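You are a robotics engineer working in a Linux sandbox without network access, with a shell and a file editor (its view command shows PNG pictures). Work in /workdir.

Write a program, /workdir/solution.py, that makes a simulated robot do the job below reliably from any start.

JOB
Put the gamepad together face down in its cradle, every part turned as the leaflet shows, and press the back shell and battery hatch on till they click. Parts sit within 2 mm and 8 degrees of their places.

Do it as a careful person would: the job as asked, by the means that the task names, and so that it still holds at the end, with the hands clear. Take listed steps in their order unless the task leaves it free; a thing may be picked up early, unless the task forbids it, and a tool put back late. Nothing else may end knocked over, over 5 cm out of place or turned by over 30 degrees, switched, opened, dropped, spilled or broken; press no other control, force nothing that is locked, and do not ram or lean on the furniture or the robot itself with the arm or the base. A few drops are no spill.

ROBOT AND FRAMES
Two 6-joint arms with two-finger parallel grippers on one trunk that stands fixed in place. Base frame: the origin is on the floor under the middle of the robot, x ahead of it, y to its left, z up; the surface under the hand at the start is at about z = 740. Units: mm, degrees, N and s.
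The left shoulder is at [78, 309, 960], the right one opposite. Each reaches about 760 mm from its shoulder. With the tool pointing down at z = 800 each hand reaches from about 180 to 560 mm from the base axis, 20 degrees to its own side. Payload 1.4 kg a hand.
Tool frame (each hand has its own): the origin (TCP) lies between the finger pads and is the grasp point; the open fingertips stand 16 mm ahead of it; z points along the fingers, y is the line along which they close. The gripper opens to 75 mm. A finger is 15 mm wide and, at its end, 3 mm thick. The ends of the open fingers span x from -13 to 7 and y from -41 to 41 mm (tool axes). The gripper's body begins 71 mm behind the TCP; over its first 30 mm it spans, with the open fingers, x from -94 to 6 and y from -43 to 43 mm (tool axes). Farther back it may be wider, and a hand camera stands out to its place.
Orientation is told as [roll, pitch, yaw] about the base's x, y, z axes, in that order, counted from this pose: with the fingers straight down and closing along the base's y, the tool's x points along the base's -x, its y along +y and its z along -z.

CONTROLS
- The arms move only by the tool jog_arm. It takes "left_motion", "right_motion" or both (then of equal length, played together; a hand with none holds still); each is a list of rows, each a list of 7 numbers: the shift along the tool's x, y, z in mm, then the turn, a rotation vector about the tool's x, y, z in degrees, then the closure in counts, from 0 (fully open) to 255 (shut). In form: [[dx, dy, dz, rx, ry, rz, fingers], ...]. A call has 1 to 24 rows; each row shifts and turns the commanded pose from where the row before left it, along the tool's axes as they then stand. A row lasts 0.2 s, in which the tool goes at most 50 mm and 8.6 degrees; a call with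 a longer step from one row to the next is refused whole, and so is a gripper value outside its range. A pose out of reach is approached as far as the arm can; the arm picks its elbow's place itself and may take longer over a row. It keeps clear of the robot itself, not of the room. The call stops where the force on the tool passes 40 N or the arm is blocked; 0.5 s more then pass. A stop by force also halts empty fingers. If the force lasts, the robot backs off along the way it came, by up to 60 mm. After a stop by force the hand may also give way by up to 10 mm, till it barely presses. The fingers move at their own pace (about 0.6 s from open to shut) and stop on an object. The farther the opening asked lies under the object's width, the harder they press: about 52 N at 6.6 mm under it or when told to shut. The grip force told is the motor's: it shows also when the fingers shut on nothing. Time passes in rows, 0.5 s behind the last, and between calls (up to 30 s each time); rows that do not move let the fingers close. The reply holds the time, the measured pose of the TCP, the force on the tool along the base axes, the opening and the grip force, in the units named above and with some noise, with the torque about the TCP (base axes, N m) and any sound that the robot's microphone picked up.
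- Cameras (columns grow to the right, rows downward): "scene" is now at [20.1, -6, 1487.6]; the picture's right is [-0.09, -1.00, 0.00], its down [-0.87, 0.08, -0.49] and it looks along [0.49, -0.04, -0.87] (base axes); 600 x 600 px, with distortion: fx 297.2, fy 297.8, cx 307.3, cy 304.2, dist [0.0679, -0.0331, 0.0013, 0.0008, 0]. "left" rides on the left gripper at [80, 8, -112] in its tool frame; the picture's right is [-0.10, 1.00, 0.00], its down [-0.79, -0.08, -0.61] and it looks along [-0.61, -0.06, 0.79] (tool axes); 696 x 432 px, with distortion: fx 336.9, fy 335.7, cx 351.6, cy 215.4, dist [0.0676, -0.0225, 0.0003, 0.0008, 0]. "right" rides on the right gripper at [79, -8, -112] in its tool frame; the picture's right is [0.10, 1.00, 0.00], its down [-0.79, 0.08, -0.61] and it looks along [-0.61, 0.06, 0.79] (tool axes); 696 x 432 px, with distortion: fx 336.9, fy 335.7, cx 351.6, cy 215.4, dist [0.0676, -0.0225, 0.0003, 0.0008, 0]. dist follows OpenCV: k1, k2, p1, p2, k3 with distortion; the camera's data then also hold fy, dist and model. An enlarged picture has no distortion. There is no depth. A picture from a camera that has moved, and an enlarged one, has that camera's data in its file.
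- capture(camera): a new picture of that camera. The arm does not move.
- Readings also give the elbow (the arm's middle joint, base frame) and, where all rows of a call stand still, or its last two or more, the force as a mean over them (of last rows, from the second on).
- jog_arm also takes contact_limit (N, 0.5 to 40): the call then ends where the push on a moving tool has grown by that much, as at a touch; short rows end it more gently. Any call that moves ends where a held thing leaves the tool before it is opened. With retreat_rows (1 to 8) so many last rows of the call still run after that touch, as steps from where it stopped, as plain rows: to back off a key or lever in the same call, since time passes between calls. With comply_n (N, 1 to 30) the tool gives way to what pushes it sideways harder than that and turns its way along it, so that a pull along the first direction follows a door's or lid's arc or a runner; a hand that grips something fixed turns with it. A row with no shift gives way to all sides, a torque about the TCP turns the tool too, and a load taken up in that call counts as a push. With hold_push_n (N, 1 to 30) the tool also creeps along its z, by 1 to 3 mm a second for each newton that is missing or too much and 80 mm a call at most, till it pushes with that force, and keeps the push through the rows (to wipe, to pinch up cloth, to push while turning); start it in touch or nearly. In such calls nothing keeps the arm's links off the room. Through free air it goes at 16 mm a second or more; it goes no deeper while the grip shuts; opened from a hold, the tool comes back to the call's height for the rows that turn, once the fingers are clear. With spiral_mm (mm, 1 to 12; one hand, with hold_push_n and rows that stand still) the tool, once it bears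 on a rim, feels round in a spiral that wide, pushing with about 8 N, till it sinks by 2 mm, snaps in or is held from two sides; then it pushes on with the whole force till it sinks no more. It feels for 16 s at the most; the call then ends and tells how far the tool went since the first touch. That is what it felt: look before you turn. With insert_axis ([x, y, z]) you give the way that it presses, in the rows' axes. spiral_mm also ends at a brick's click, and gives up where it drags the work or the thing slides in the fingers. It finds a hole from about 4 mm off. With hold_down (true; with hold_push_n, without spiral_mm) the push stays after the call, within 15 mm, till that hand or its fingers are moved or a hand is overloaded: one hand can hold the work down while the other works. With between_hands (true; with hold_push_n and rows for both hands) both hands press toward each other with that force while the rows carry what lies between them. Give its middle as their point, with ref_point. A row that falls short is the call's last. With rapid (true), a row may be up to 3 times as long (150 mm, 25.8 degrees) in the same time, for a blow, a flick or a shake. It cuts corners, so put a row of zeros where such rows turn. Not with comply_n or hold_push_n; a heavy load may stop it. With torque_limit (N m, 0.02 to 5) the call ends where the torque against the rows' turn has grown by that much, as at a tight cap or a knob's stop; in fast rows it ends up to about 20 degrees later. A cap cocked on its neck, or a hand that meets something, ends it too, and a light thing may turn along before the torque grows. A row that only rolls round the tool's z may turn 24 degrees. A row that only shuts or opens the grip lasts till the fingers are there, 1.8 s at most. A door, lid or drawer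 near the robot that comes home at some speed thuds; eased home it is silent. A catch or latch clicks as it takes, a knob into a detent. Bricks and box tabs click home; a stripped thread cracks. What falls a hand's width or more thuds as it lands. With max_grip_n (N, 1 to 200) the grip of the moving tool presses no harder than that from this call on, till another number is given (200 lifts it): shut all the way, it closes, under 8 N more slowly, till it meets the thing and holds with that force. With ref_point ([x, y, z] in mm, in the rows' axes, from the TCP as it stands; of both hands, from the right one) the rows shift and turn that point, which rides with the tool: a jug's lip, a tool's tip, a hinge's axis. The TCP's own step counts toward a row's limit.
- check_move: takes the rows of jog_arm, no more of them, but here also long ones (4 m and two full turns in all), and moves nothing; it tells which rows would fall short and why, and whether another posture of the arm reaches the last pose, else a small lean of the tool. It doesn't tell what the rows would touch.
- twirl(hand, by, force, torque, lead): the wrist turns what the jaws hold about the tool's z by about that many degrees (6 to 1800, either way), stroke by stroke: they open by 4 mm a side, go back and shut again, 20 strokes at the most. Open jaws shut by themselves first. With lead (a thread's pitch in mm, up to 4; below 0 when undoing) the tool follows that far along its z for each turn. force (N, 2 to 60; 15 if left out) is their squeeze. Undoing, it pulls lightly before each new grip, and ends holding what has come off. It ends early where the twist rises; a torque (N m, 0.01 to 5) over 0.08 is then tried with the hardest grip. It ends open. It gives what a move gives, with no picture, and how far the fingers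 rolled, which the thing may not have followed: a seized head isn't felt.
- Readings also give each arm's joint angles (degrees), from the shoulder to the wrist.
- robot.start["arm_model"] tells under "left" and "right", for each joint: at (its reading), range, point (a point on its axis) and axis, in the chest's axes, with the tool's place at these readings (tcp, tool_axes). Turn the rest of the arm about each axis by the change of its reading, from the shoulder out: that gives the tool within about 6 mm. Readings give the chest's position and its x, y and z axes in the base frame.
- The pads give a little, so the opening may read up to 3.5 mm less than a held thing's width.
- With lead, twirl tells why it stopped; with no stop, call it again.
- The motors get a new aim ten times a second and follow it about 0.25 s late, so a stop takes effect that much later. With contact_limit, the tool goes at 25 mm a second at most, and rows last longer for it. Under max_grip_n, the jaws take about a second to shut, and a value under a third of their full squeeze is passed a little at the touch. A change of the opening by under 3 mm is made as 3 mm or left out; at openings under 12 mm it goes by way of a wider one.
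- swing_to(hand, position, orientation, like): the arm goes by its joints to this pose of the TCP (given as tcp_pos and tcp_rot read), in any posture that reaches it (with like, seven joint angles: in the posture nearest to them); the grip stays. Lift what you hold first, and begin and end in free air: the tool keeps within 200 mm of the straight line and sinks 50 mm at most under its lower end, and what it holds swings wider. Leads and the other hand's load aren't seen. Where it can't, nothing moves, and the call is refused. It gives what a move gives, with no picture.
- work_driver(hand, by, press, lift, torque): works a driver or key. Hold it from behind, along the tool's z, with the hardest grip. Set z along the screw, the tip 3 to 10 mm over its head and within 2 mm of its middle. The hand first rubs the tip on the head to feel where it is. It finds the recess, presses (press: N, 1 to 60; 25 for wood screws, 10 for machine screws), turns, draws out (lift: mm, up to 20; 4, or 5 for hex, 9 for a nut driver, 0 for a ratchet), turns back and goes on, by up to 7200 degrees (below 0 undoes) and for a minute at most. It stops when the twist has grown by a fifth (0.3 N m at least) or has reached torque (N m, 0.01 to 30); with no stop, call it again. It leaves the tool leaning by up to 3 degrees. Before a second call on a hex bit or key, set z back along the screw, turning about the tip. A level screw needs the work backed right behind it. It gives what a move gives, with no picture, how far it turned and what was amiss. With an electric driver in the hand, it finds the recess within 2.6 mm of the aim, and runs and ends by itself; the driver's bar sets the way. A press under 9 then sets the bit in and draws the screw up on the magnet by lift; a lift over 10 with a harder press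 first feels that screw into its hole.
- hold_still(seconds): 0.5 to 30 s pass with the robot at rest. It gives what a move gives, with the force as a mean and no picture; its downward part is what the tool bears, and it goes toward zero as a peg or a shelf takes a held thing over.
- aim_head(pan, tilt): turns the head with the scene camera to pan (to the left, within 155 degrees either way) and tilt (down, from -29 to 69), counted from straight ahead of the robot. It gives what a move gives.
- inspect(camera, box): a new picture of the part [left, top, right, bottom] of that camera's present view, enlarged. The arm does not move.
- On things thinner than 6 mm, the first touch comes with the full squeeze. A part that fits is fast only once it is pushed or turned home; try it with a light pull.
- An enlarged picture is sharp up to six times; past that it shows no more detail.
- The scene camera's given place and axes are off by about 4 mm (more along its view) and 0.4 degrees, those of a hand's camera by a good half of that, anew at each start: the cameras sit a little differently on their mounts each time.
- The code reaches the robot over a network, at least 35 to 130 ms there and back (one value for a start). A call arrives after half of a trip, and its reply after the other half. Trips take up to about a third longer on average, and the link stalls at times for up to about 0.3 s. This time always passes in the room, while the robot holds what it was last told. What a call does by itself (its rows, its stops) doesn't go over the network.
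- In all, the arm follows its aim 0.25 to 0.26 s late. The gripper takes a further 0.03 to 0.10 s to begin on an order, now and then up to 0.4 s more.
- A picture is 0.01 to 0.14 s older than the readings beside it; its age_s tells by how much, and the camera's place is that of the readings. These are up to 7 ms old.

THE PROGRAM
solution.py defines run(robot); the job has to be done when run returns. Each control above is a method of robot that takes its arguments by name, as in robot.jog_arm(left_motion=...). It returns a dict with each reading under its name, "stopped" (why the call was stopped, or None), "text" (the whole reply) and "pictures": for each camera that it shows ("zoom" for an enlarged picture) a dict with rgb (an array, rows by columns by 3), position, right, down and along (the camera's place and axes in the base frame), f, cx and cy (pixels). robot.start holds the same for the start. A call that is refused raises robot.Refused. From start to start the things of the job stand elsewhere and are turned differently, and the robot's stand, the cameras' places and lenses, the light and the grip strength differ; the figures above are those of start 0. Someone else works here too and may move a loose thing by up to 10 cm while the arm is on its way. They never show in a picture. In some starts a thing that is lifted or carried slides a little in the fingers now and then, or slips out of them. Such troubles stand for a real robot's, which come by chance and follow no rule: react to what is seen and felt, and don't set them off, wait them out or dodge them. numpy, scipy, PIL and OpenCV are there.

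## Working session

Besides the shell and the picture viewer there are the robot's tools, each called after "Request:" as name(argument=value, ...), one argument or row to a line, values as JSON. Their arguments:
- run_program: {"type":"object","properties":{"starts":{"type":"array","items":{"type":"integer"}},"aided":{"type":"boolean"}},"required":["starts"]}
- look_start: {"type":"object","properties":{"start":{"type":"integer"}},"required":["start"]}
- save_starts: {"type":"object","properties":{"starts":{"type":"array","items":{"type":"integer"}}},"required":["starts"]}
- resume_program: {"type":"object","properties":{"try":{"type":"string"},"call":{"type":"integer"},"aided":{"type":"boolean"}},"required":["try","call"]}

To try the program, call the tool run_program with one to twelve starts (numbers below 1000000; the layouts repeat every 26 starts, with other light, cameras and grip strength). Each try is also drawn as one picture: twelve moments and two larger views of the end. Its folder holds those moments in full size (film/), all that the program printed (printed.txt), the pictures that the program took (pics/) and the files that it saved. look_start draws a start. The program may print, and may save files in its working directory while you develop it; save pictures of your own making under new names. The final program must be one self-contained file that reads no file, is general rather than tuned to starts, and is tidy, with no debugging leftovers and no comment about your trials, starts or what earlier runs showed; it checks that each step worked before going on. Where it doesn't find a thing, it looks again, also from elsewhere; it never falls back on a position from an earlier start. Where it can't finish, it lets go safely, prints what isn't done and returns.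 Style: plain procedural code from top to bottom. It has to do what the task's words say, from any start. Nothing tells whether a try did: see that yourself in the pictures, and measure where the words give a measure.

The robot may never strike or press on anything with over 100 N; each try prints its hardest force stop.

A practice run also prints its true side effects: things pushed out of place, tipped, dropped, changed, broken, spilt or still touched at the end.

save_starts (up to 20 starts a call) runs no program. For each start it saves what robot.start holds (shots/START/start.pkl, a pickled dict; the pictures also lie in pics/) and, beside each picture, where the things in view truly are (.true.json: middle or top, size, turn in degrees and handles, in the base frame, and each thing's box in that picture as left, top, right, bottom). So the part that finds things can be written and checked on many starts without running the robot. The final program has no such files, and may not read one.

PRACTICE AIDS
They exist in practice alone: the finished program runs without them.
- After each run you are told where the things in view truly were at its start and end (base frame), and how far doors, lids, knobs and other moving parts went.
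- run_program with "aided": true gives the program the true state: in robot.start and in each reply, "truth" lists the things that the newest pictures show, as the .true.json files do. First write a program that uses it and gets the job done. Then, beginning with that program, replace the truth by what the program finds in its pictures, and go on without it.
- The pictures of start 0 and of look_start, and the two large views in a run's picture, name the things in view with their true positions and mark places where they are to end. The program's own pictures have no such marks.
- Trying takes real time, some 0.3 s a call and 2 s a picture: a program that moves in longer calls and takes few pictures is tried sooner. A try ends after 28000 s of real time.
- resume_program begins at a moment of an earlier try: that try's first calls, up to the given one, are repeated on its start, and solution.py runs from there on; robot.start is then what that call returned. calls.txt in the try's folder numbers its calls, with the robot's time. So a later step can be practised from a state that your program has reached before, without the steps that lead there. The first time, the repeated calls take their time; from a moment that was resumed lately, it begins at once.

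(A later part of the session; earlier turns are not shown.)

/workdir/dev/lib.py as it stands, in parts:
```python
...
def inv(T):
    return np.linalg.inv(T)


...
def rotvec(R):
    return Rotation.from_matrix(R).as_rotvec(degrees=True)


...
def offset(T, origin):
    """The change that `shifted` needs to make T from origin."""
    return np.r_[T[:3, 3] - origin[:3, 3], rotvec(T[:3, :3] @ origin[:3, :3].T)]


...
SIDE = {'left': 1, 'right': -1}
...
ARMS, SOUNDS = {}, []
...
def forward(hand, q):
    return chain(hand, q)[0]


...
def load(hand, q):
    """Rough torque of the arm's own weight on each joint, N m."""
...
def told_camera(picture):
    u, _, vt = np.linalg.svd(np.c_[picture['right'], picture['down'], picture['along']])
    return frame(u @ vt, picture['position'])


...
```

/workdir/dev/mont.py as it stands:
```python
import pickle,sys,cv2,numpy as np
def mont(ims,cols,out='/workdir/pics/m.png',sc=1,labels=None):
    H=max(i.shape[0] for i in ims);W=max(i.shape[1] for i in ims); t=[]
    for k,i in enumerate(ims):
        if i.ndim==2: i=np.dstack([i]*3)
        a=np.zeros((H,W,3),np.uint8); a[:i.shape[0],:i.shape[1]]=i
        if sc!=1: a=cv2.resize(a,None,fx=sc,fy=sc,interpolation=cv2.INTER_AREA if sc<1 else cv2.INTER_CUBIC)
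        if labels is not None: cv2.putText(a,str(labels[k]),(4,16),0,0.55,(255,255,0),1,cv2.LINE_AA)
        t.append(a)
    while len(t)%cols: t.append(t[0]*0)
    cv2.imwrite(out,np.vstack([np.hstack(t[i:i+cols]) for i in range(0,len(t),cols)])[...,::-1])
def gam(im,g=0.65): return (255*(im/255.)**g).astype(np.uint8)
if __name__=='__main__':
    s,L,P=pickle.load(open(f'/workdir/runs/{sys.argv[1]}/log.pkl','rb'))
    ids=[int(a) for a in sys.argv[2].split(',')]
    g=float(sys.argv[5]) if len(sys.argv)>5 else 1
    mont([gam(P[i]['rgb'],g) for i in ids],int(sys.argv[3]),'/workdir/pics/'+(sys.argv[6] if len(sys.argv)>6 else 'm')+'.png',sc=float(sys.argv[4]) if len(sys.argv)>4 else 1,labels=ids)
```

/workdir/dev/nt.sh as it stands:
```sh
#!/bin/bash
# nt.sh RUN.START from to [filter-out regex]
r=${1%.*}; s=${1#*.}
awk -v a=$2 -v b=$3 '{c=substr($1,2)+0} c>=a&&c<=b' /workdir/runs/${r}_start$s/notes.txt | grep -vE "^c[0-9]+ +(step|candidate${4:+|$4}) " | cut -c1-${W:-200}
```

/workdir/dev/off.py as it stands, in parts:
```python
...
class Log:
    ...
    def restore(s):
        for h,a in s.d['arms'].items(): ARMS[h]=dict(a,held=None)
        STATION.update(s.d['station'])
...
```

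```bash
cd /workdir; cd dev; cat > /tmp/j.py <<'E'
from off import *
L=Log('036_start24'); L.restore()
for m in L.d['moves']:
    if 786<=m['call']<=823: print(m['call'],np.array(m['joints'])[[0,1,3,4,5,6]],m['motors'], m['aims'][-1])
E
cp /tmp/j.py j1.py; python3 j1.py
```

```text
786 [ 29.4  65.2  44.2  59.4  74.8 -60.8] [ 29.39  65.11  44.28  59.41  74.82 -60.87] [ 29.16  66.81  43.43  59.31  74.23 -61.27]
788 [ 30.   64.6  46.8  56.2  75.  -60.6] [ 29.99  64.58  46.93  56.19  74.96 -60.56] [ 30.3   62.94  46.88  55.88  74.89 -60.07]
790 [ 29.8  64.5  47.4  55.6  75.1 -60.6] [ 29.81  64.6   47.23  55.76  75.13 -60.61] [ 29.87  63.91  47.89  54.69  75.84 -60.67]
791 [ 29.9  64.3  47.9  55.4  75.  -60.7] [ 29.87  64.24  48.    55.3   75.03 -60.64] [ 29.83  64.44  47.02  55.85  75.11 -61.5 ]
792 [ 29.8  64.4  47.5  55.6  75.  -61.5] [ 29.81  64.4   47.52  55.69  74.92 -61.55] [ 29.88  64.09  47.8   55.39  75.02 -62.07]
794 [ 29.8  64.4  47.7  55.   75.  -61. ] [ 29.87  64.42  47.71  55.03  75.08 -61.  ] [ 29.71  63.74  48.54  54.15  75.01 -60.31]
795 [ 29.9  64.3  48.1  54.8  74.9 -61. ] [ 29.87  64.27  48.2   54.75  74.94 -61.01] [ 29.89  64.27  47.51  55.9   75.06 -60.93]
796 [ 29.9  64.4  47.8  55.   74.9 -61. ] [ 29.87  64.39  47.91  54.91  74.94 -61.01] [ 29.88  64.12  47.99  56.04  74.93 -60.93]
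797 [ 29.9  64.4  47.8  55.   74.9 -61. ] [ 29.88  64.36  47.97  54.88  74.94 -61.  ] [ 29.89  64.24  47.7   56.21  74.93 -60.93]
798 [ 29.9  64.4  47.5  56.5  74.9 -61. ] [ 29.91  64.43  47.5   56.53  74.87 -61.04] [ 29.89  64.21  47.77  56.39  74.93 -60.92]
799 [ 29.9  64.5  47.6  56.3  74.9 -61. ] [ 29.92  64.47  47.8   56.17  74.89 -60.93] [ 29.92  66.24  47.3   56.62  74.86 -60.97]
800 [ 29.9  64.5  47.8  56.   74.9 -61. ] [ 29.91  64.39  48.02  55.93  74.94 -60.92] [ 29.93  66.44  48.63  55.    74.88 -60.86]
801 [ 29.9  64.3  48.4  55.5  74.9 -61. ] [ 29.89  64.25  48.5   55.48  74.88 -60.99] [ 29.93  66.63  48.94  54.49  74.92 -60.84]
802 [ 29.9  64.3  48.5  55.4  74.9 -61. ] [ 29.92  64.37  48.4   55.45  74.88 -60.97] [ 29.91  66.78  49.21  54.07  74.86 -60.91]
804 [ 29.8  62.8  48.2  56.9  75.  -61. ] [ 29.79  62.87  48.16  56.82  74.96 -60.98] [ 29.79  61.47  47.79  57.15  74.94 -61.06]
805 [ 29.1  68.3  39.8  61.3  73.9 -61. ] [ 29.13  68.2   40.08  61.17  73.9  -60.99] [ 28.76  66.45  40.17  60.76  73.25 -60.9 ]
807 [ 29.2  68.1  40.4  60.6  73.8 -61. ] [ 29.17  68.13  40.42  60.66  73.8  -61.07] [ 29.    67.47  41.06  59.46  72.45 -61.14]
808 [ 29.2  67.9  40.7  59.8  72.6 -61.1] [ 29.18  67.96  40.63  59.81  72.61 -61.05] [ 29.18  67.97  40.2   59.32  71.95 -60.99]
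809 [ 29.2  68.1  40.5  60.6  73.3 -61. ] [ 29.22  68.06  40.6   60.55  73.22 -61.01] [ 29.2   67.81  40.41  60.85  73.83 -60.98]
810 [ 29.3  67.8  40.3  60.6  73.2 -61. ] [ 29.28  67.8   40.34  60.54  73.16 -61.06] [ 29.23  67.91  40.38  59.94  73.21 -60.93]
812 [ 29.3  67.9  41.9  58.8  73.1 -61. ] [ 29.27  67.84  41.91  58.79  73.12 -61.03] [ 29.19  66.93  41.68  58.99  72.27 -61.13]
813 [ 29.4  67.7  42.2  58.8  73.  -61. ] [ 29.37  67.75  42.14  58.8   73.04 -60.98] [ 29.29  67.69  41.69  59.93  72.14 -60.95]
814 [ 29.4  67.8  42.1  58.8  73.1 -60.7] [ 29.42  67.94  41.82  58.97  73.14 -60.67] [ 29.39  67.6   41.92  60.16  73.02 -59.61]
815 [ 29.4  67.6  41.5  60.7  73.1 -60.7] [ 29.41  67.64  41.41  60.85  73.1  -60.75] [ 29.43  67.79  41.6   60.45  73.13 -60.59]
816 [ 29.4  67.5  41.2  60.2  73.1 -60.7] [ 29.37  67.59  41.04  60.32  73.14 -60.69] [ 29.42  67.49  41.18  59.35  73.08 -60.67]
817 [ 29.4  68.7  39.7  61.2  73.1 -60.7] [ 29.38  68.71  39.6   61.21  73.06 -60.66] [ 29.39  69.65  40.82  60.41  73.13 -60.61]
818 [ 29.4  68.6  39.9  60.9  73.1 -60.7] [ 29.42  68.65  39.94  60.96  73.05 -60.72] [ 29.4   70.41  41.28  59.79  73.05 -60.58]
819 [ 29.4  68.8  39.6  61.   73.1 -60.7] [ 29.42  68.71  39.86  60.89  73.1  -60.7 ] [ 29.44  70.53  41.66  59.28  73.04 -60.65]
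820 [ 29.5  68.7  39.8  60.9  73.1 -60.7] [ 29.45  68.64  40.08  60.73  73.11 -60.66] [ 29.44  70.67  41.99  58.82  73.09 -60.62]
822 [ 29.4  69.2  41.   59.3  73.2 -60.7] [ 29.44  69.18  41.05  59.27  73.19 -60.69] [ 29.44  70.68  41.97  58.82  73.09 -60.61]
823 [ 29.4  67.8  36.6  64.5  73.3 -60.7] [ 29.4   67.95  36.25  64.73  73.27 -60.75] [ 29.46  66.38  35.51  65.67  73.18 -60.61]
```

```bash
cd /workdir/dev; cat > j2.py <<'E'
from off import *
import glob
for run in sys.argv[1:]:
  for d in sorted(glob.glob(f'/workdir/runs/{run}_start*'),key=lambda s:int(s.split('start')[1])):
    L=Log(d.split('/')[-1]); L.restore(); mv={m['call']:m for m in L.d['moves']}
    out=[]
    for h in SIDE:
        D=[];J=[]
        for v in L.d['views']:
            m=mv.get(v['call']-1)
            if v['camera']==h and m and m['hand']==h:
                q=m['motors'].copy(); q[1:4]=v['q'][1:4]
                e=inv(forward(h,m['motors']))@forward(h,q); D.append(np.r_[e[0,3],e[2,3],rotvec(e[:3,:3])[1]]); J.append((q-m['motors'])[1:4])
        D=np.array(D); out.append(f"{h} {len(D)} mean {D.mean(0)} sd {D.std(0)} dJ {np.mean(J,0)}")
    print(d.split('/')[-1],' | '.join(out))
E
python3 j2.py 036
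```

```text
036_start13 left 97 mean [-0.22 -0.22  0.01] sd [0.25 0.18 0.03] dJ [ 0.03 -0.13  0.13] | right 160 mean [-0.28 -0.18 -0.  ] sd [0.46 0.22 0.03] dJ [ 0.   -0.04  0.06]
036_start14 left 58 mean [-0.01  0.12  0.01] sd [0.15 0.19 0.03] dJ [-0.    0.04 -0.  ] | right 20 mean [-0.58  0.15 -0.02] sd [0.34 0.15 0.02] dJ [ 0.15 -0.24  0.05]
036_start15 left 206 mean [-0.1  -0.01  0.01] sd [0.22 0.21 0.03] dJ [ 0.03 -0.07  0.05] | right 43 mean [-0.53 -0.24 -0.04] sd [0.3  0.39 0.07] dJ [-0.   -0.08  0.05]
036_start16 left 204 mean [0.01 0.1  0.01] sd [0.22 0.21 0.03] dJ [-0.01  0.04 -0.03] | right 49 mean [-0.15  0.15  0.  ] sd [0.4  0.31 0.03] dJ [ 0.12 -0.2   0.08]
036_start17 left 177 mean [-0.23 -0.1  -0.  ] sd [0.3  0.2  0.04] dJ [ 0.04 -0.11  0.08] | right 50 mean [ 0.03  0.06 -0.01] sd [0.28 0.27 0.03] dJ [-0.09  0.17 -0.1 ]
036_start18 left 114 mean [-0.01  0.37  0.01] sd [0.18 0.32 0.03] dJ [ 0.13 -0.19  0.06] | right 209 mean [ 0.32 -0.07 -0.02] sd [0.5  0.24 0.04] dJ [-0.12  0.22 -0.12]
036_start19 left 86 mean [0.22 0.17 0.  ] sd [0.22 0.22 0.04] dJ [-0.11  0.26 -0.18] | right 164 mean [-0.46  0.23 -0.  ] sd [0.47 0.25 0.05] dJ [ 0.26 -0.42  0.16]
036_start20 left 149 mean [ 0.02  0.04 -0.02] sd [0.18 0.19 0.03] dJ [-0.07  0.15 -0.11] | right 75 mean [-0.18 -0.21 -0.02] sd [0.47 0.26 0.03] dJ [-0.02 -0.01 -0.01]
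036_start21 left 221 mean [0.09 0.09 0.  ] sd [0.29 0.19 0.03] dJ [-0.02  0.07 -0.05] | right 47 mean [-0.18  0.05 -0.02] sd [0.42 0.28 0.03] dJ [ 0.07 -0.12  0.03]
036_start22 left 204 mean [-0.21  0.25  0.01] sd [0.3  0.21 0.03] dJ [ 0.13 -0.18  0.06] | right 62 mean [ 0.63 -0.02 -0.  ] sd [0.67 0.32 0.02] dJ [-0.21  0.43 -0.22]
036_start23 left 71 mean [ 0.02  0.1  -0.03] sd [0.19 0.24 0.04] dJ [-0.04  0.1  -0.14] | right 22 mean [0.03 0.16 0.02] sd [0.18 0.23 0.04] dJ [ 0.06 -0.07  0.03]
036_start24 left 97 mean [-0.22  0.43  0.02] sd [0.33 0.26 0.04] dJ [ 0.24 -0.39  0.16] | right 130 mean [0.48 0.19 0.01] sd [0.64 0.26 0.05] dJ [-0.14  0.35 -0.23]
```

```bash
cd /workdir/dev; ls ../runs/036_start24/pics | head -8; ls ../runs/036_start24/pics | wc -l; cat ../runs/036_start24/pics/$(ls ../runs/036_start24/pics | grep json | sed -n 30p); cat off.py; cat ../src/g_station.py
```

```text
000_left.json
000_left.png
000_right.json
000_right.png
000_scene.json
000_scene.png
004_zoom.json
004_zoom.png
488
{"position": [27.9, -18.9, 1499.1], "right": [-0.2475, -0.9689, 0.0], "down": [-0.7587, 0.1938, -0.622], "along": [0.6026, -0.1539, -0.783], "f": 1686.3, "cx": 987.2, "cy": 253.7, "age_s": 0.132}import os; os.environ['OMP_NUM_THREADS']=os.environ['OPENBLAS_NUM_THREADS']='1'
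import lib, pickle, glob, json, sys, time
from lib import *
from mont import mont, gam
np.set_printoptions(precision=2,suppress=True,linewidth=220)
for f in glob.glob('/workdir/pics/m*.png'): os.remove(f) if time.time()-os.path.getmtime(f)>45 else 0
def rundir(run): return run if run.startswith('/') else sorted(glob.glob(f'/workdir/runs/{run}*'))[0]
class Log:
    def __init__(s,run):
        s.dir=rundir(run); s.d=pickle.load(open(s.dir+'/log.pkl','rb')); s.views=s.d['views']; s.notes=s.d['notes']; s.files=sorted(glob.glob(s.dir+'/pics/*_zoom.png'),key=lambda f:int(os.path.basename(f).split('_')[0]))
    def __getitem__(s,n):
        v=dict(s.views[n]); v['rgb']=cv2.imread(s.files[n])[...,::-1].copy()
        v['blockers']=[(gripper(v['opening']),v['tool'])] if 'tool' in v else []
        return v
    def items(s,n):
        M={'shell':SHELL,'holes':SHELL_HOLES,**{k:v['model'] for k,v in getattr(lib,'KINDS',{}).items()}}
        return [(M[name],T) for m,w,its in s.notes if m==n for name,T in its if name in M]
    def restore(s):
        for h,a in s.d['arms'].items(): ARMS[h]=dict(a,held=None)
        STATION.update(s.d['station'])
def draw(view,items,g=0.7,others=(),im=None):
    im=gam(view['rgb'],g) if im is None else im; cols=[(255,0,0),(0,255,255),(255,255,0),(255,0,255)]
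    for k,(M,T) in enumerate(items):
        P,D=edge_points(M,T,view,others,gap=4,most=1200)
        if len(P):
            for u,v in project(view,carry(T,P)): cv2.circle(im,(int(round(u*16)),int(round(v*16))),8,cols[k%4],-1,cv2.LINE_AA,4)
    return im
def p6(T): return np.r_[T[:3,3],rotvec(T[:3,:3])]
def ortho(view,T,z,xr,yr,s=5,g=0.6,grid=10):
    """x up, y left"""
    xs=np.arange(xr[1],xr[0],-1/s); ys=np.arange(yr[1],yr[0],-1/s); Y,X=np.meshgrid(ys,xs)
    uv=project(view,carry(T,np.c_[X.ravel(),Y.ravel(),np.full(X.size,z)])).reshape(*X.shape,2).astype(np.float32)
    im=gam(cv2.remap(view['rgb'],uv,None,cv2.INTER_CUBIC),g)
    for x in range(int(np.ceil(xr[0]/grid))*grid,xr[1],grid):
        for y in range(int(np.ceil(yr[0]/grid))*grid,yr[1],grid):
            cv2.drawMarker(im,(int((yr[1]-y)*s),int((xr[1]-x)*s)),(255,0,0) if x and y else (0,255,255),cv2.MARKER_CROSS,5)
    return im
if __name__=='__main__':
    L=Log(sys.argv[1]); ids=[]
    for a in sys.argv[2].split(','): ids+=list(range(int(a.split('-')[0]),int(a.split('-')[-1])+1))
    cols=int(sys.argv[3]) if len(sys.argv)>3 else 3; sc=float(sys.argv[4]) if len(sys.argv)>4 else 0.66
    mont([draw(L[i],L.items(i) if len(sys.argv)<=5 else []) for i in ids],cols,sc=sc,labels=ids)
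# ---------------------------------------------------------------- work station and calibration

TABLE, MAT, PLATE = 740, 750, 759
STATION = {}
PARKED = {hand: inverse(hand, tool([250, 35 + 405 * side, 1000], 10 * side, 10)) for hand, side in SIDE.items()}


def easing(rows):
    """Shares of a way that begins and ends slowly, without its two ends."""
    share = np.linspace(0, 1, int(rows) + 4)[1:-1, None]
    return share ** 2 * (3 - 2 * share)


def swing(robot, hand, goal):
    """Go straight to joint angles, high over the table."""
    q = ARMS[hand]['q']
    follow(robot, hand, list(q + (goal - q) * easing(abs(goal - q).max() / 5.2)) + [goal], learn=True)


def start_cameras(robot):
    STATION['head'] = told_camera(robot.start['pictures']['scene'])
    for camera, picture in robot.start['pictures'].items():
        STATION['lens', camera] = dict(picture, rgb=None, size=np.array(picture['rgb'].shape[1::-1]))


def turn_head(robot, pan):
    robot.aim_head(pan=pan, tilt=60)
    STATION['head'] = told_camera(robot.capture(camera='scene')['pictures']['scene'])


def find_shell(robot):
    """The front shell is the largest pale thing on the green mat."""
    view = snap(robot, 'scene', level(rectangle(450, 0, 500, 1000), MAT))
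    r, g, b = np.moveaxis(smooth(view), 2, 0)
    green = cv2.morphologyEx(np.uint8((g > 1.15 * r + 2) & (b > r) & (b < 1.1 * g)), cv2.MORPH_OPEN, np.ones((3, 3)))
    if not green.any():
        raise Failure('the mat was not found')
    outline = max(cv2.findContours(green, cv2.RETR_EXTERNAL, cv2.CHAIN_APPROX_SIMPLE)[0], key=cv2.contourArea)
    mat = cv2.fillPoly(np.zeros_like(green), [cv2.convexHull(outline)], 1) > 0
    pale = mat & (r > 0.85 * g) & (g > 1.1 * np.median(g[mat]))
    if not pale.any():
        raise Failure('the mat is empty')
    _, _, stats, centres = cv2.connectedComponentsWithStats(np.uint8(pale))
    middle = on_level(view, centres[1 + stats[1:, cv2.CC_STAT_AREA].argmax()], PLATE)[0]
    overview, view = view, snap(robot, 'scene', middle, 125)
    tries = [slide(SHELL, at(*middle, yaw) @ at(x=14), view, 20) for yaw in range(-20, 21, 4)]
    T = max(tries, key=lambda t: t[1])[0]
    T = at(*on_level(view, project(view, T[:3, 3]), PLATE)[0], rotvec(T[:3, :3])[2])
    prior = belief(5, 5, 0.01, 0.01, 0.01, 3)
    T, _, _ = fit(SHELL_HOLES, T, [view], prior, reaches=(6, 3))
    T, support, _ = fit(SHELL, T, [view], prior, reaches=(2.5, 2))
    note('shell', support, T)
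    if support < 0.3:
        raise Failure('the front shell was not found')
    STATION['cradle'] = STATION['shell'] = T
    balance(overview)
    map_station()


def viewpoint(point, yaw, pitch, range_, rise=20):
    """The tool pose from which the hand's camera sees a point `rise` degrees over its axis."""
    T = tool([0, 0, 0], yaw, pitch)
    angle = np.radians(37.6 - rise)
    T[:3, 3] = point - carry(T, [80 - range_ * np.sin(angle), 0, range_ * np.cos(angle) - 112])
    return T


def locate_shell(view, guess, doubt):
    """The empty shell's pose in a picture, from a guess that may be `doubt` mm off."""
    prior = belief(doubt, doubt, doubt, *[doubt / 3] * 3)
    sight = guess[:3, 3] - view['pose'][:3, 3]
    turns = np.arange(-6, 7, 3) if doubt > 6 else [0]
    starts = [slide(SHELL, shifted(guess, np.r_[0, 0, 0, turn * sight / norm(sight)]), view, 3 * doubt) for turn in turns]
    best = guess, 0, prior
    for T, _ in sorted(starts, key=lambda s: -s[1])[:2]:
        T, _, _ = fit(SHELL_HOLES, T, [view], prior, reaches=(10, 6, 3))
        best = max(best, fit(SHELL, T, [view], prior, reaches=(4, 2.5)), key=lambda f: f[1])
    return best


def solve_correction(hand, sightings):
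    """The arm's correction that best explains where its camera saw the shell."""
    arm = ARMS[hand]

    def misfit(correction):
        errors = [weight @ offset(corrected(hand, q, correction) @ arm['mount'] @ seen, STATION['cradle'])
                  for q, seen, weight in sightings]
        return np.r_[np.ravel(errors), (correction - USUAL_CORRECTION) / CORRECTION_SPREAD]

    result = least_squares(misfit, arm['correction'], loss='soft_l1', f_scale=2, x_scale=CORRECTION_SPREAD, max_nfev=20)
    arm['correction'] = result.x
    return result.fun[:6 * len(sightings)].reshape(-1, 6)


def measure_mount(robot, hand):
    """Learn how the camera sits on the hand from a picture of the fingers. Tells whether that worked."""
    arm = ARMS[hand]
    set_fingers(robot, hand, 45, rows=3)
    view = snap(robot, hand, carry(tool_pose(hand), [0, 0, 0]), 22)
    set_fingers(robot, hand, 75)
    view.update(pose=arm['mount'], blockers=[])
    model, prior = gripper(view['opening']), belief(2.5, 2.5, 2.5, 0.2, 0.2, 0.2)
    T, _ = slide(model, at(), view, 8)
    T, support, _ = fit(model, at(*T[:3, 3]), [view], prior, reaches=(14, 8, 4, 2.5), expected=at())
    note('mount', hand, view=view, support=support, T=T)
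    if support > 0.4:
        arm['mount'] = inv(T) @ arm['mount']
    return support > 0.4


def sighting(view, T, information):
    spread = inv(information) + inv(belief(0.4, 0.4, 0.4, 0.1, 0.1, 0.1))
    return view['q'], inv(view['pose']) @ T, np.linalg.cholesky(inv(spread)).T


def calibrate(robot, hand):
    """Look at the shell from several sides to learn how the arm's readings are off."""
    arm, views, sightings, mounted = ARMS[hand], [], [], False
    middle = carry(STATION['cradle'], [-15, 0, 0])
    bearing = np.degrees(np.arctan2(middle[1] - 300 * SIDE[hand], middle[0] - 60))
    for yaw, pitch, roll, range_ in ((0, 10, 0, 260), (45, 0, 0, 240), (80, 15, 0, 220), (30, 25, -20, 230),
                                     (0, 35, 0, 250), (-30, 25, 20, 230), (-80, 15, 0, 220), (-45, 0, 0, 240),
                                     (0, 20, 0, 220)):
        for ease in np.linspace(0, 1, 11):
            T = viewpoint(middle, bearing + yaw * (1 - ease), pitch + (30 - pitch) * ease, range_, 15)
            pivot = at(*middle, bearing + yaw * (1 - ease))
            T = pivot @ frame(spin(0, roll)) @ inv(pivot) @ T
            if leeway(joints_for(hand, T)) > 6:
                break
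        else:
            continue
        swing(robot, hand, exact_joints(hand, T))
        mounted = mounted or measure_mount(robot, hand)
        view = snap(robot, hand, carry(STATION['cradle'], level(OUTLINE, 5)), 25 if len(sightings) < 2 else 5)
        T, support, information = locate_shell(view, STATION['cradle'], (12, 7, 4)[min(len(sightings), 2)])
        note('calibration', hand, view=view, items=[(SHELL, T)], support=support, off=offset(T, STATION['cradle']))
        views.append(view)
        if support > 0.4:
            sightings.append(sighting(view, T, information))
            solve_correction(hand, sightings)
    sightings = []
    for view in views:
        T = corrected(hand, view['q'], arm['correction'])
        view.update(pose=T @ arm['mount'], blockers=[(gripper(view['opening']), T)])
        T, support, information = locate_shell(view, STATION['cradle'], 2)
        note('again', hand, view=view, support=support, off=offset(T, STATION['cradle']))
        if support > 0.45:
            sightings.append(sighting(view, T, information))
    if len(sightings) < 5 or not mounted:
        raise Failure('the shell was not seen well enough to calibrate the arm')
    errors = solve_correction(hand, sightings)
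    note('calibrated', hand, correction=arm['correction'], rms=errors.std(0))
    balance(views[0])
```

```bash
cd /workdir/dev; cat > j3.py <<'E'
from off import *
import glob
for run in sys.argv[1:]:
  for d in sorted(glob.glob(f'/workdir/runs/{run}_start*'),key=lambda s:int(s.split('start')[1])):
    L=Log(d.split('/')[-1]); L.restore(); mv={m['call']:m for m in L.d['moves']}
    for h in SIDE:
        D=[];A=[];Rs=[]
        for v,f in zip(L.d['views'],L.files):
            m=mv.get(v['call']-1)
            if v['camera']==h and m and m['hand']==h:
                C=told_camera(json.load(open(f[:-3]+'json'))); T=C@inv(ARMS[h]['told_mount'])
                e=offset(T,m['pose']); D.append(e); A.append(np.c_[np.eye(3),T[:3,:3]])
        D=np.array(D); A=np.vstack(A); x=np.linalg.lstsq(A,D[:,:3].ravel(),rcond=None)[0]
        xt=np.linalg.lstsq(A[:,3:],D[:,:3].ravel(),rcond=None)[0]; xb=D[:,:3].mean(0)
        print(d.split('/')[-1],h,len(D),'base',x[:3],'tool',x[3:],'res',(D[:,:3].ravel()-A@x).std().round(2),'| tool only',(D[:,:3].ravel()-A[:,3:]@xt).std().round(2),'base only',(D[:,:3]-xb).std().round(2),'rot',D[:,3:].mean(0),D[:,3:].std(0))
E
python3 j3.py 036
```

```text
036_start13 left 97 base [-0.89 -0.08  0.69] tool [-0.66  0.21  0.68] res 0.17 | tool only 0.35 base only 0.36 rot [-0.06  0.09  0.02] [0.04 0.06 0.03]
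036_start13 right 160 base [-1.37  0.95 -0.13] tool [-1.43 -1.05 -0.26] res 0.17 | tool only 0.81 base only 0.88 rot [ 0.03  0.05 -0.02] [0.07 0.06 0.03]
036_start14 left 58 base [-0.72  0.07  0.38] tool [-0.67 -0.12  0.45] res 0.15 | tool only 0.35 base only 0.34 rot [ 0.03  0.03 -0.04] [0.06 0.05 0.03]
036_start14 right 20 base [-0.77  1.    0.13] tool [-0.8  -1.01  0.32] res 0.13 | tool only 0.51 base only 0.53 rot [ 0.02 -0.    0.03] [0.06 0.04 0.03]
036_start15 left 206 base [-0.52 -0.34  0.56] tool [-0.49  0.34  0.59] res 0.17 | tool only 0.28 base only 0.33 rot [0.04 0.01 0.01] [0.03 0.04 0.03]
036_start15 right 43 base [-1.35  0.22 -0.21] tool [-1.65 -0.41 -0.19] res 0.18 | tool only 0.58 base only 0.74 rot [-0.   -0.04 -0.05] [0.05 0.09 0.05]
036_start16 left 204 base [-0.34  0.35  0.39] tool [-0.33 -0.5   0.49] res 0.16 | tool only 0.25 base only 0.3 rot [-0.01  0.   -0.  ] [0.05 0.05 0.03]
036_start16 right 49 base [ 0.04  1.06 -0.15] tool [ 0.24 -1.14 -0.13] res 0.15 | tool only 0.41 base only 0.47 rot [-0.04 -0.02 -0.01] [0.03 0.03 0.03]
036_start17 left 177 base [-0.26 -0.41  0.56] tool [-0.36  0.55  0.48] res 0.17 | tool only 0.26 base only 0.36 rot [ 0.05 -0.01 -0.04] [0.05 0.05 0.03]
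036_start17 right 50 base [-1.1  -0.34 -0.24] tool [-0.99  0.78 -0.05] res 0.18 | tool only 0.45 base only 0.59 rot [ 0.05  0.02 -0.02] [0.04 0.04 0.04]
036_start18 left 114 base [0.7  0.04 0.55] tool [ 0.68 -0.21  0.69] res 0.15 | tool only 0.32 base only 0.31 rot [ 0.04 -0.01  0.01] [0.05 0.04 0.04]
036_start18 right 209 base [ 0.99 -1.07 -0.13] tool [ 0.92  1.22 -0.33] res 0.15 | tool only 0.6 base only 0.64 rot [ 0.05  0.01 -0.01] [0.04 0.05 0.03]
036_start19 left 86 base [0.15 0.74 0.47] tool [ 0.18 -0.2   0.69] res 0.16 | tool only 0.33 base only 0.21 rot [ 0.05 -0.06  0.04] [0.06 0.1  0.04]
036_start19 right 164 base [ 1.22  1.07 -0.11] tool [ 1.08 -1.03  0.04] res 0.17 | tool only 0.59 base only 0.71 rot [-0.02 -0.02 -0.04] [0.08 0.06 0.03]
036_start20 left 149 base [-0.5   0.05  0.51] tool [-0.3  -0.26  0.64] res 0.16 | tool only 0.25 base only 0.26 rot [ 0.02 -0.04  0.02] [0.06 0.05 0.03]
036_start20 right 75 base [-0.77  1.   -0.12] tool [-0.82 -1.36 -0.23] res 0.17 | tool only 0.51 base only 0.62 rot [-0.01 -0.06 -0.01] [0.05 0.05 0.03]
036_start21 left 221 base [0.14 0.61 0.49] tool [ 0.08 -0.58  0.61] res 0.17 | tool only 0.29 base only 0.32 rot [ 0.01 -0.01  0.04] [0.04 0.05 0.03]
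036_start21 right 47 base [ 1.17  0.79 -0.33] tool [ 1.27 -0.91 -0.4 ] res 0.17 | tool only 0.49 base only 0.63 rot [-0.   -0.03 -0.01] [0.03 0.03 0.03]
036_start22 left 204 base [ 0.53 -0.6   0.55] tool [0.53 0.65 0.75] res 0.15 | tool only 0.4 base only 0.41 rot [0.01 0.01 0.  ] [0.03 0.04 0.03]
036_start22 right 62 base [-0.13 -1.6  -0.06] tool [-0.21  1.4   0.12] res 0.17 | tool only 0.67 base only 0.7 rot [0.   0.   0.01] [0.04 0.04 0.03]
036_start23 left 71 base [0.64 0.34 0.42] tool [ 0.59 -0.21  0.46] res 0.15 | tool only 0.3 base only 0.35 rot [-0.01 -0.06  0.  ] [0.04 0.05 0.04]
036_start23 right 22 base [ 1.3  -0.1   0.02] tool [ 1.1  -0.   -0.08] res 0.13 | tool only 0.35 base only 0.32 rot [-0.01  0.02  0.  ] [0.05 0.03 0.03]
036_start24 left 97 base [ 0.86 -0.43  0.68] tool [0.76 0.65 0.78] res 0.2 | tool only 0.42 base only 0.37 rot [ 0.05 -0.02  0.09] [0.06 0.08 0.04]
036_start24 right 130 base [ 0.8  -1.54 -0.08] tool [0.78 1.72 0.13] res 0.18 | tool only 0.89 base only 0.99 rot [-0.01 -0.03  0.01] [0.08 0.07 0.05]
```

```bash
cd /workdir/dev; cat > j4.py <<'E'
from off import *
import glob
tail=[]
for d in sorted(glob.glob(f'/workdir/runs/036_start*'),key=lambda s:int(s.split('start')[1])):
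    L=Log(d.split('/')[-1]); L.restore(); mv={m['call']:m for m in L.d['moves']}
    for h in SIDE:
        M=[m for m in L.d['moves'] if m['hand']==h]
        E=np.array([offset(forward(h,np.array(m['joints'])[[0,1,3,4,5,6]]),m['pose']) for m in M]); Q=np.array([np.array(m['joints'])[[0,1,3,4,5,6]]-m['motors'] for m in M])
        D=[];A=[];C0=[]
        for v,f in zip(L.d['views'],L.files):
            m=mv.get(v['call']-1)
            if v['camera']==h and m and m['hand']==h:
                C=told_camera(json.load(open(f[:-3]+'json'))); T=C@inv(ARMS[h]['told_mount'])
                e=offset(T,m['pose']); D.append(e); A.append(np.c_[np.eye(3),T[:3,:3]])
        D=np.array(D); A=np.vstack(A); x=np.linalg.lstsq(A,D[:,:3].ravel(),rcond=None)[0]; y=np.linalg.lstsq(A,D[:,3:].ravel(),rcond=None)[0]
        r=(D[:,:3].ravel()-A@x).reshape(-1,3); rr=(D[:,3:].ravel()-A@y).reshape(-1,3); tail.append(np.c_[r,rr])
        if d[-1] in '348': print(d.split('/')[-1],h,'fk-tcp',E.mean(0),E.std(0),'dq',Q.mean(0),Q.std(0),'rot base',y[:3])
t=np.vstack(tail); print(t.std(0), np.percentile(abs(t),[50,90,99,99.9],axis=0))
E
python3 j4.py
```

```text
036_start13 left fk-tcp [  0.   593.69  -0.03   3.91  -0.   -11.98] [  0.27 253.82   0.33   8.1    0.06 108.09] dq [ 70.6    0.    -0.    -0.    -5.6  -16.35] [34.43  0.06  0.11  0.09 24.12 78.02] rot base [0.02 0.09 0.04]
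036_start13 right fk-tcp [ 0.01 -0.01  0.02  0.   -0.   -0.  ] [0.25 0.25 0.26 0.05 0.06 0.05] dq [-0. -0.  0. -0.  0.  0.] [0.03 0.05 0.09 0.07 0.04 0.04] rot base [0.   0.09 0.03]
036_start14 left fk-tcp [ -0.02 438.25  -0.02   0.92   0.01   9.91] [  0.25 263.82   0.21   6.28   0.06 106.01] dq [73.86  0.   -0.    0.01 -7.04 35.49] [ 25.54   0.05   0.07   0.07  16.35 119.67] rot base [-0.01  0.06 -0.06]
036_start14 right fk-tcp [-0.    0.01  0.02 -0.01  0.01 -0.  ] [0.24 0.22 0.23 0.04 0.05 0.05] dq [ 0.01  0.01 -0.01  0.01  0.    0.01] [0.04 0.05 0.05 0.05 0.05 0.05] rot base [-0.01  0.05 -0.02]
036_start18 left fk-tcp [  0.01 463.71   0.01  -3.77  -0.    13.84] [  0.25 247.26   0.3    4.93   0.06  70.88] dq [58.4   0.   -0.   -0.   14.29  2.52] [37.54  0.05  0.09  0.08 30.86 86.13] rot base [0.01 0.04 0.08]
036_start18 right fk-tcp [-0.02  0.01  0.01 -0.    0.   -0.  ] [0.27 0.26 0.3  0.05 0.05 0.05] dq [ 0.    0.   -0.01  0.01  0.    0.  ] [0.03 0.05 0.09 0.07 0.04 0.04] rot base [0.   0.04 0.05]
036_start23 left fk-tcp [  0.02 193.87   0.02   2.49  -0.01 -38.53] [  0.22 238.82   0.27   6.63   0.06  89.56] dq [ 30.81  -0.    -0.    -0.    13.7  -63.74] [43.91  0.07  0.14  0.1  33.4  87.58] rot base [-0.06 -0.05  0.01]
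036_start23 right fk-tcp [-0.02 -0.    0.05 -0.01 -0.   -0.01] [0.18 0.26 0.23 0.04 0.04 0.06] dq [ 0.    0.01 -0.02  0.02  0.02  0.01] [0.04 0.06 0.1  0.07 0.04 0.04] rot base [-0.05 -0.08  0.08]
036_start24 left fk-tcp [ -0.01 395.85   0.02   0.7    0.    14.08] [  0.25 270.77   0.29   4.53   0.06  65.96] dq [44.4   0.   -0.01  0.01  9.14 13.76] [40.85  0.07  0.12  0.09 25.18 85.54] rot base [-0.04 -0.08  0.07]
036_start24 right fk-tcp [ 0.   -0.01  0.    0.   -0.01 -0.  ] [0.26 0.27 0.3  0.05 0.05 0.05] dq [-0.   -0.    0.01 -0.01 -0.   -0.  ] [0.03 0.05 0.1  0.08 0.04 0.05] rot base [-0.04 -0.09  0.07]
[0.16 0.16 0.17 0.03 0.03 0.03] [[0.11 0.11 0.11 0.02 0.02 0.03]
 [0.27 0.26 0.28 0.05 0.05 0.05]
 [0.42 0.4  0.47 0.07 0.07 0.07]
 [0.61 0.53 0.82 0.09 0.15 0.1 ]]
```

```bash
cd /workdir/dev; grep -E "SEAT shoulder|REVIEWED sh" ../runs/036_start13/notes.txt | cut -c1-200; W=215 ./nt.sh 036.13 819 915 'step|flat|candidate|sink'
```

```text
c474 SEAT shoulder button #142 score=0.60 off=[0.52 0.29 0.03 -0.05 0.1 0.16] free=0.63 free_off=[0.08 0.27 1.01 -0.08 -0.09 0.16]
c537 SEAT shoulder button #156 score=0.42 off=[0.45 0.73 0.02 0.14 -0.23 0.03] free=0.46 free_off=[0.47 0.14 1.47 -0.18 0.88 0.08]
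c555 SEAT shoulder button #165 score=0.73 off=[0.54 0.42 0.01 0.03 -0.11 0.25] free=0.74 free_off=[0.33 0.26 0.55 0.04 -0.03 0.23]
c555 REVIEWED shoulder button
c819 base #235 support=0.64 off=[0.18 0.32 0.82 0.04 -0.11 0.01] total=[0.86 0.35 0.82 0.04 -0.11 0.69]
c819 SEAT circuit board #235 score=0.58 off=[0.66 -0.45 0.03 -0.02 -0.24 0.36] free=0.58 free_off=[0.17 -0.41 0.57 0.49 -0.07 0.78]
c819 SEATED
c819 STEP back shell
c821 examine back shell #236 score=0.57 off=[-0.02 1.37 -0.56 -0.04 0.16 -0.13] T=[530.42 -306.93 750.06 -0.08 -0.48 161.61] up=[-0 -0.01 1]
c821 plan back shell right True cost=2.66 pick=2.00 lift=0.00 width=37.30 q=[-8.23 52.11 76.84 51.18 89.22 99.8] lean=[0.34 0]
c825 examine back shell #237 score=0.57 off=[-0.52 0.81 -0.03 -0.25 0.17 -0.4] T=[529.89 -306.13 750.03 0.1 -0.09 161.21] up=[0 -0 1]
c825 plan back shell right True cost=2.02 pick=1.31 lift=0.02 width=37.30 q=[-9.92 51.66 78.8 48.98 84.58 98.52] lean=[5.05 -0.08]
c832 before closing #238 off=[-2.47 0.09 0.63 -0.15 -0.19 -0.03] gap=49.50
c833 closed 36.70 37.30 force=27.20
c835 held #239 score=0.52 off=[-0.12 -0.1 -0.39 0.17 -0.66 0.23] free=0.55 slid=[-0.94 -0.27 0.89 1.21 2.5 0.25]
c835 insert back shell cost=0.74 lift=0.00 q=[38.46 52.12 73.54 57.85 93.71 -53.02] slant=26.43
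c839 base #240 support=0 off=[0 0 0 0 0 0] total=[0.86 0.35 0 0 -0 0.69]
c839 held #240 score=0.50 off=[-1.45 -0.04 -0.29 0.02 -0.04 0.07] free=0.50 slid=[-1.45 -0.05 -0.3 0.11 -0.03 0.09]
c839 observed [-0.35 4.57 14.09 -0.34 0.09 0.31]
c841 base #241 support=0 off=[0 0 0 0 0 0] total=[0.86 0.35 0 0 -0 0.69]
c841 held #241 score=0.49 off=[-1.39 -0.06 -0.42 0.03 0.01 -0] free=0.49 slid=[-1.41 -0.07 -0.42 0.08 0.03 0]
c841 observed [-1.09 1.43 3.85 0.32 0.31 0.02]
c846 base #242 support=0 off=[0 0 0 0 0 0] total=[0.86 0.35 0 0 -0 0.69]
c846 held #242 score=0.47 off=[-1.43 -0.02 -0.32 -0.03 -0.12 0.08] free=0.42 slid=[-0.93 -0.08 -0.44 -0.03 -0.59 0.46]
c846 observed [0.69 1.81 4.57 0.3 -0.21 -0.06]
c849 dipped [0.63 0.55 3.57 0.13 -0.41 0.07]
c853 base #243 support=0 off=[0 0 0 0 0 0] total=[0.86 0.35 0 0 -0 0.69]
c853 held #243 score=0.47 off=[-1.4 -0.01 -0.25 -0.14 0.12 0.04] free=0.47 slid=[-1.29 -0.09 -0.23 0.3 0.79 0.03]
c853 observed [1.27 1.53 2.74 -0.08 -0.19 -0.02]
c856 press right cost=7.29 lift=3.32 q=[37.23 46.45 82.2 51.3 89.43 -53.13] lean=[0 0]
c861 pushed 20 tool=[413.48 -67.52 796.55 126.92 -127.5 3.24]
c862 pushed 25 tool=[413.5 -67.22 795.35 126.99 -127.32 4.23]
c863 pushed 30 tool=[412.88 -67.99 791.9 126.5 -126.8 4.9]
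c864 risen tool=[411.93 -69.22 808.21 125.9 -126.2 5.11]
c865 NOT DONE
c867 examine back shell #244 score=0.59 off=[1.38 2.21 -4.72 0.23 0.39 -0.27] T=[425.71 -63.99 766.02 0.15 0.2 0.72] up=[-0 0 1]
c867 plan back shell right True cost=1.97 pick=1.24 lift=0.00 width=55.30 q=[29.68 47.92 79.87 48.22 91.6 28.55] lean=[-4.8 0.16]
c870 examine back shell #245 score=0.49 off=[-1.76 -2.48 4.56 0.63 -0.66 0.05] T=[423.96 -66.47 770.58 0.78 -0.47 0.78] up=[0.01 0.01 1]
c870 plan back shell right True cost=1.71 pick=0.98 lift=0.00 width=55.30 q=[29.43 45.96 82.25 46.89 91.37 28.26] lean=[-5.47 0.78]
c880 before closing #246 off=[-0.24 -0.18 -0.04 -0.29 0.49 -0.86] gap=69.00
c881 closed 54.60 55.30 force=25.50
c883 held #247 score=0.57 off=[1.56 -0.12 0.07 -0.4 0.3 -0.43] free=0.57 slid=[1.56 -0.13 0.07 -0.44 0.3 -0.46]
c883 insert back shell cost=4.74 lift=0.00 q=[29.58 47.26 80.54 48.44 92.07 28.6] slant=36.83
c885 base #248 support=0.61 off=[-0.42 -0.05 -0.68 0.06 -0.16 -0.07] total=[0.44 0.31 -0.68 0.06 -0.16 0.62]
c885 held #248 score=0.56 off=[1.54 -0.17 0.08 -0.46 0.32 -0.5] free=0.37 slid=[2.41 -0.05 -0.71 -1.78 -0.32 -3.32]
c885 observed [3.47 -0.15 17.62 0.14 -0.24 -0.11]
c887 base #249 support=0.55 off=[-0.44 -0.58 0.43 0.07 0.05 -0.04] total=[0.01 -0.28 0.43 0.07 0.04 0.58]
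c887 held #249 score=0.56 off=[1.5 -0.14 0.12 -0.48 0.37 -0.53] free=0.56 slid=[1.52 -0.15 0.09 -0.54 0.37 -0.57]
c887 observed [1.76 2.72 7.84 0.32 -0.64 0.04]
c889 base #250 support=0.54 off=[0.5 0.36 0.46 0.07 0.09 -0.07] total=[0.51 0.08 0.46 0.07 0.09 0.51]
c889 held #250 score=0.56 off=[1.55 -0.13 0.09 -0.5 0.32 -0.54] free=0.56 slid=[1.56 -0.15 0.08 -0.58 0.32 -0.62]
c889 observed [1.34 1.04 7.86 -0.03 -0.81 0.1]
c895 dipped [-0.54 -0.09 2.1 -0.37 -0.22 0.1]
c899 base #251 support=0.64 off=[-0.04 -0.16 0.03 0.01 0.01 -0.01] total=[0.47 -0.08 0.03 0.01 0.01 0.5]
c899 held #251 score=0.53 off=[1.49 -0.18 0.14 -0.26 0.38 -0.15] free=0.51 slid=[1.53 -0.18 0.14 -0.64 0.12 -0.79]
c899 observed [-0.07 0.22 1.82 -0.47 -0.17 -0.3]
c902 press right cost=2.82 lift=2.72 q=[26.05 38.78 96.12 45.31 89.15 100.69] lean=[0 0]
c908 pushed 20 tool=[413.76 -69.05 795.58 108.72 143.34 0.93]
c909 pushed 25 tool=[413.03 -68.11 794.97 -108.41 -143.4 -1.29]
c910 TEXT ['heard: snap']
c910 pushed 30 tool=[411.86 -69.2 789.28 -107.77 -142.88 -0.65]
c911 risen tool=[410.57 -69.61 806.93 -107.46 -142.5 0.14]
c912 SEATED
c912 STEP cell
c915 examine cell #252 score=0.80 off=[-0.91 0.37 -0.46 -0.05 -0.19 0.12] T=[441.33 -218.11 758.6 -0.01 0 0.14] up=[-0 -0 1]
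c915 plan cell right True cost=3.62 pick=1.61 lift=1.50 width=14.20 q=[3.6 38.08 105.13 37.04 89.44 93.1] lean=[-0.01 -0]
```

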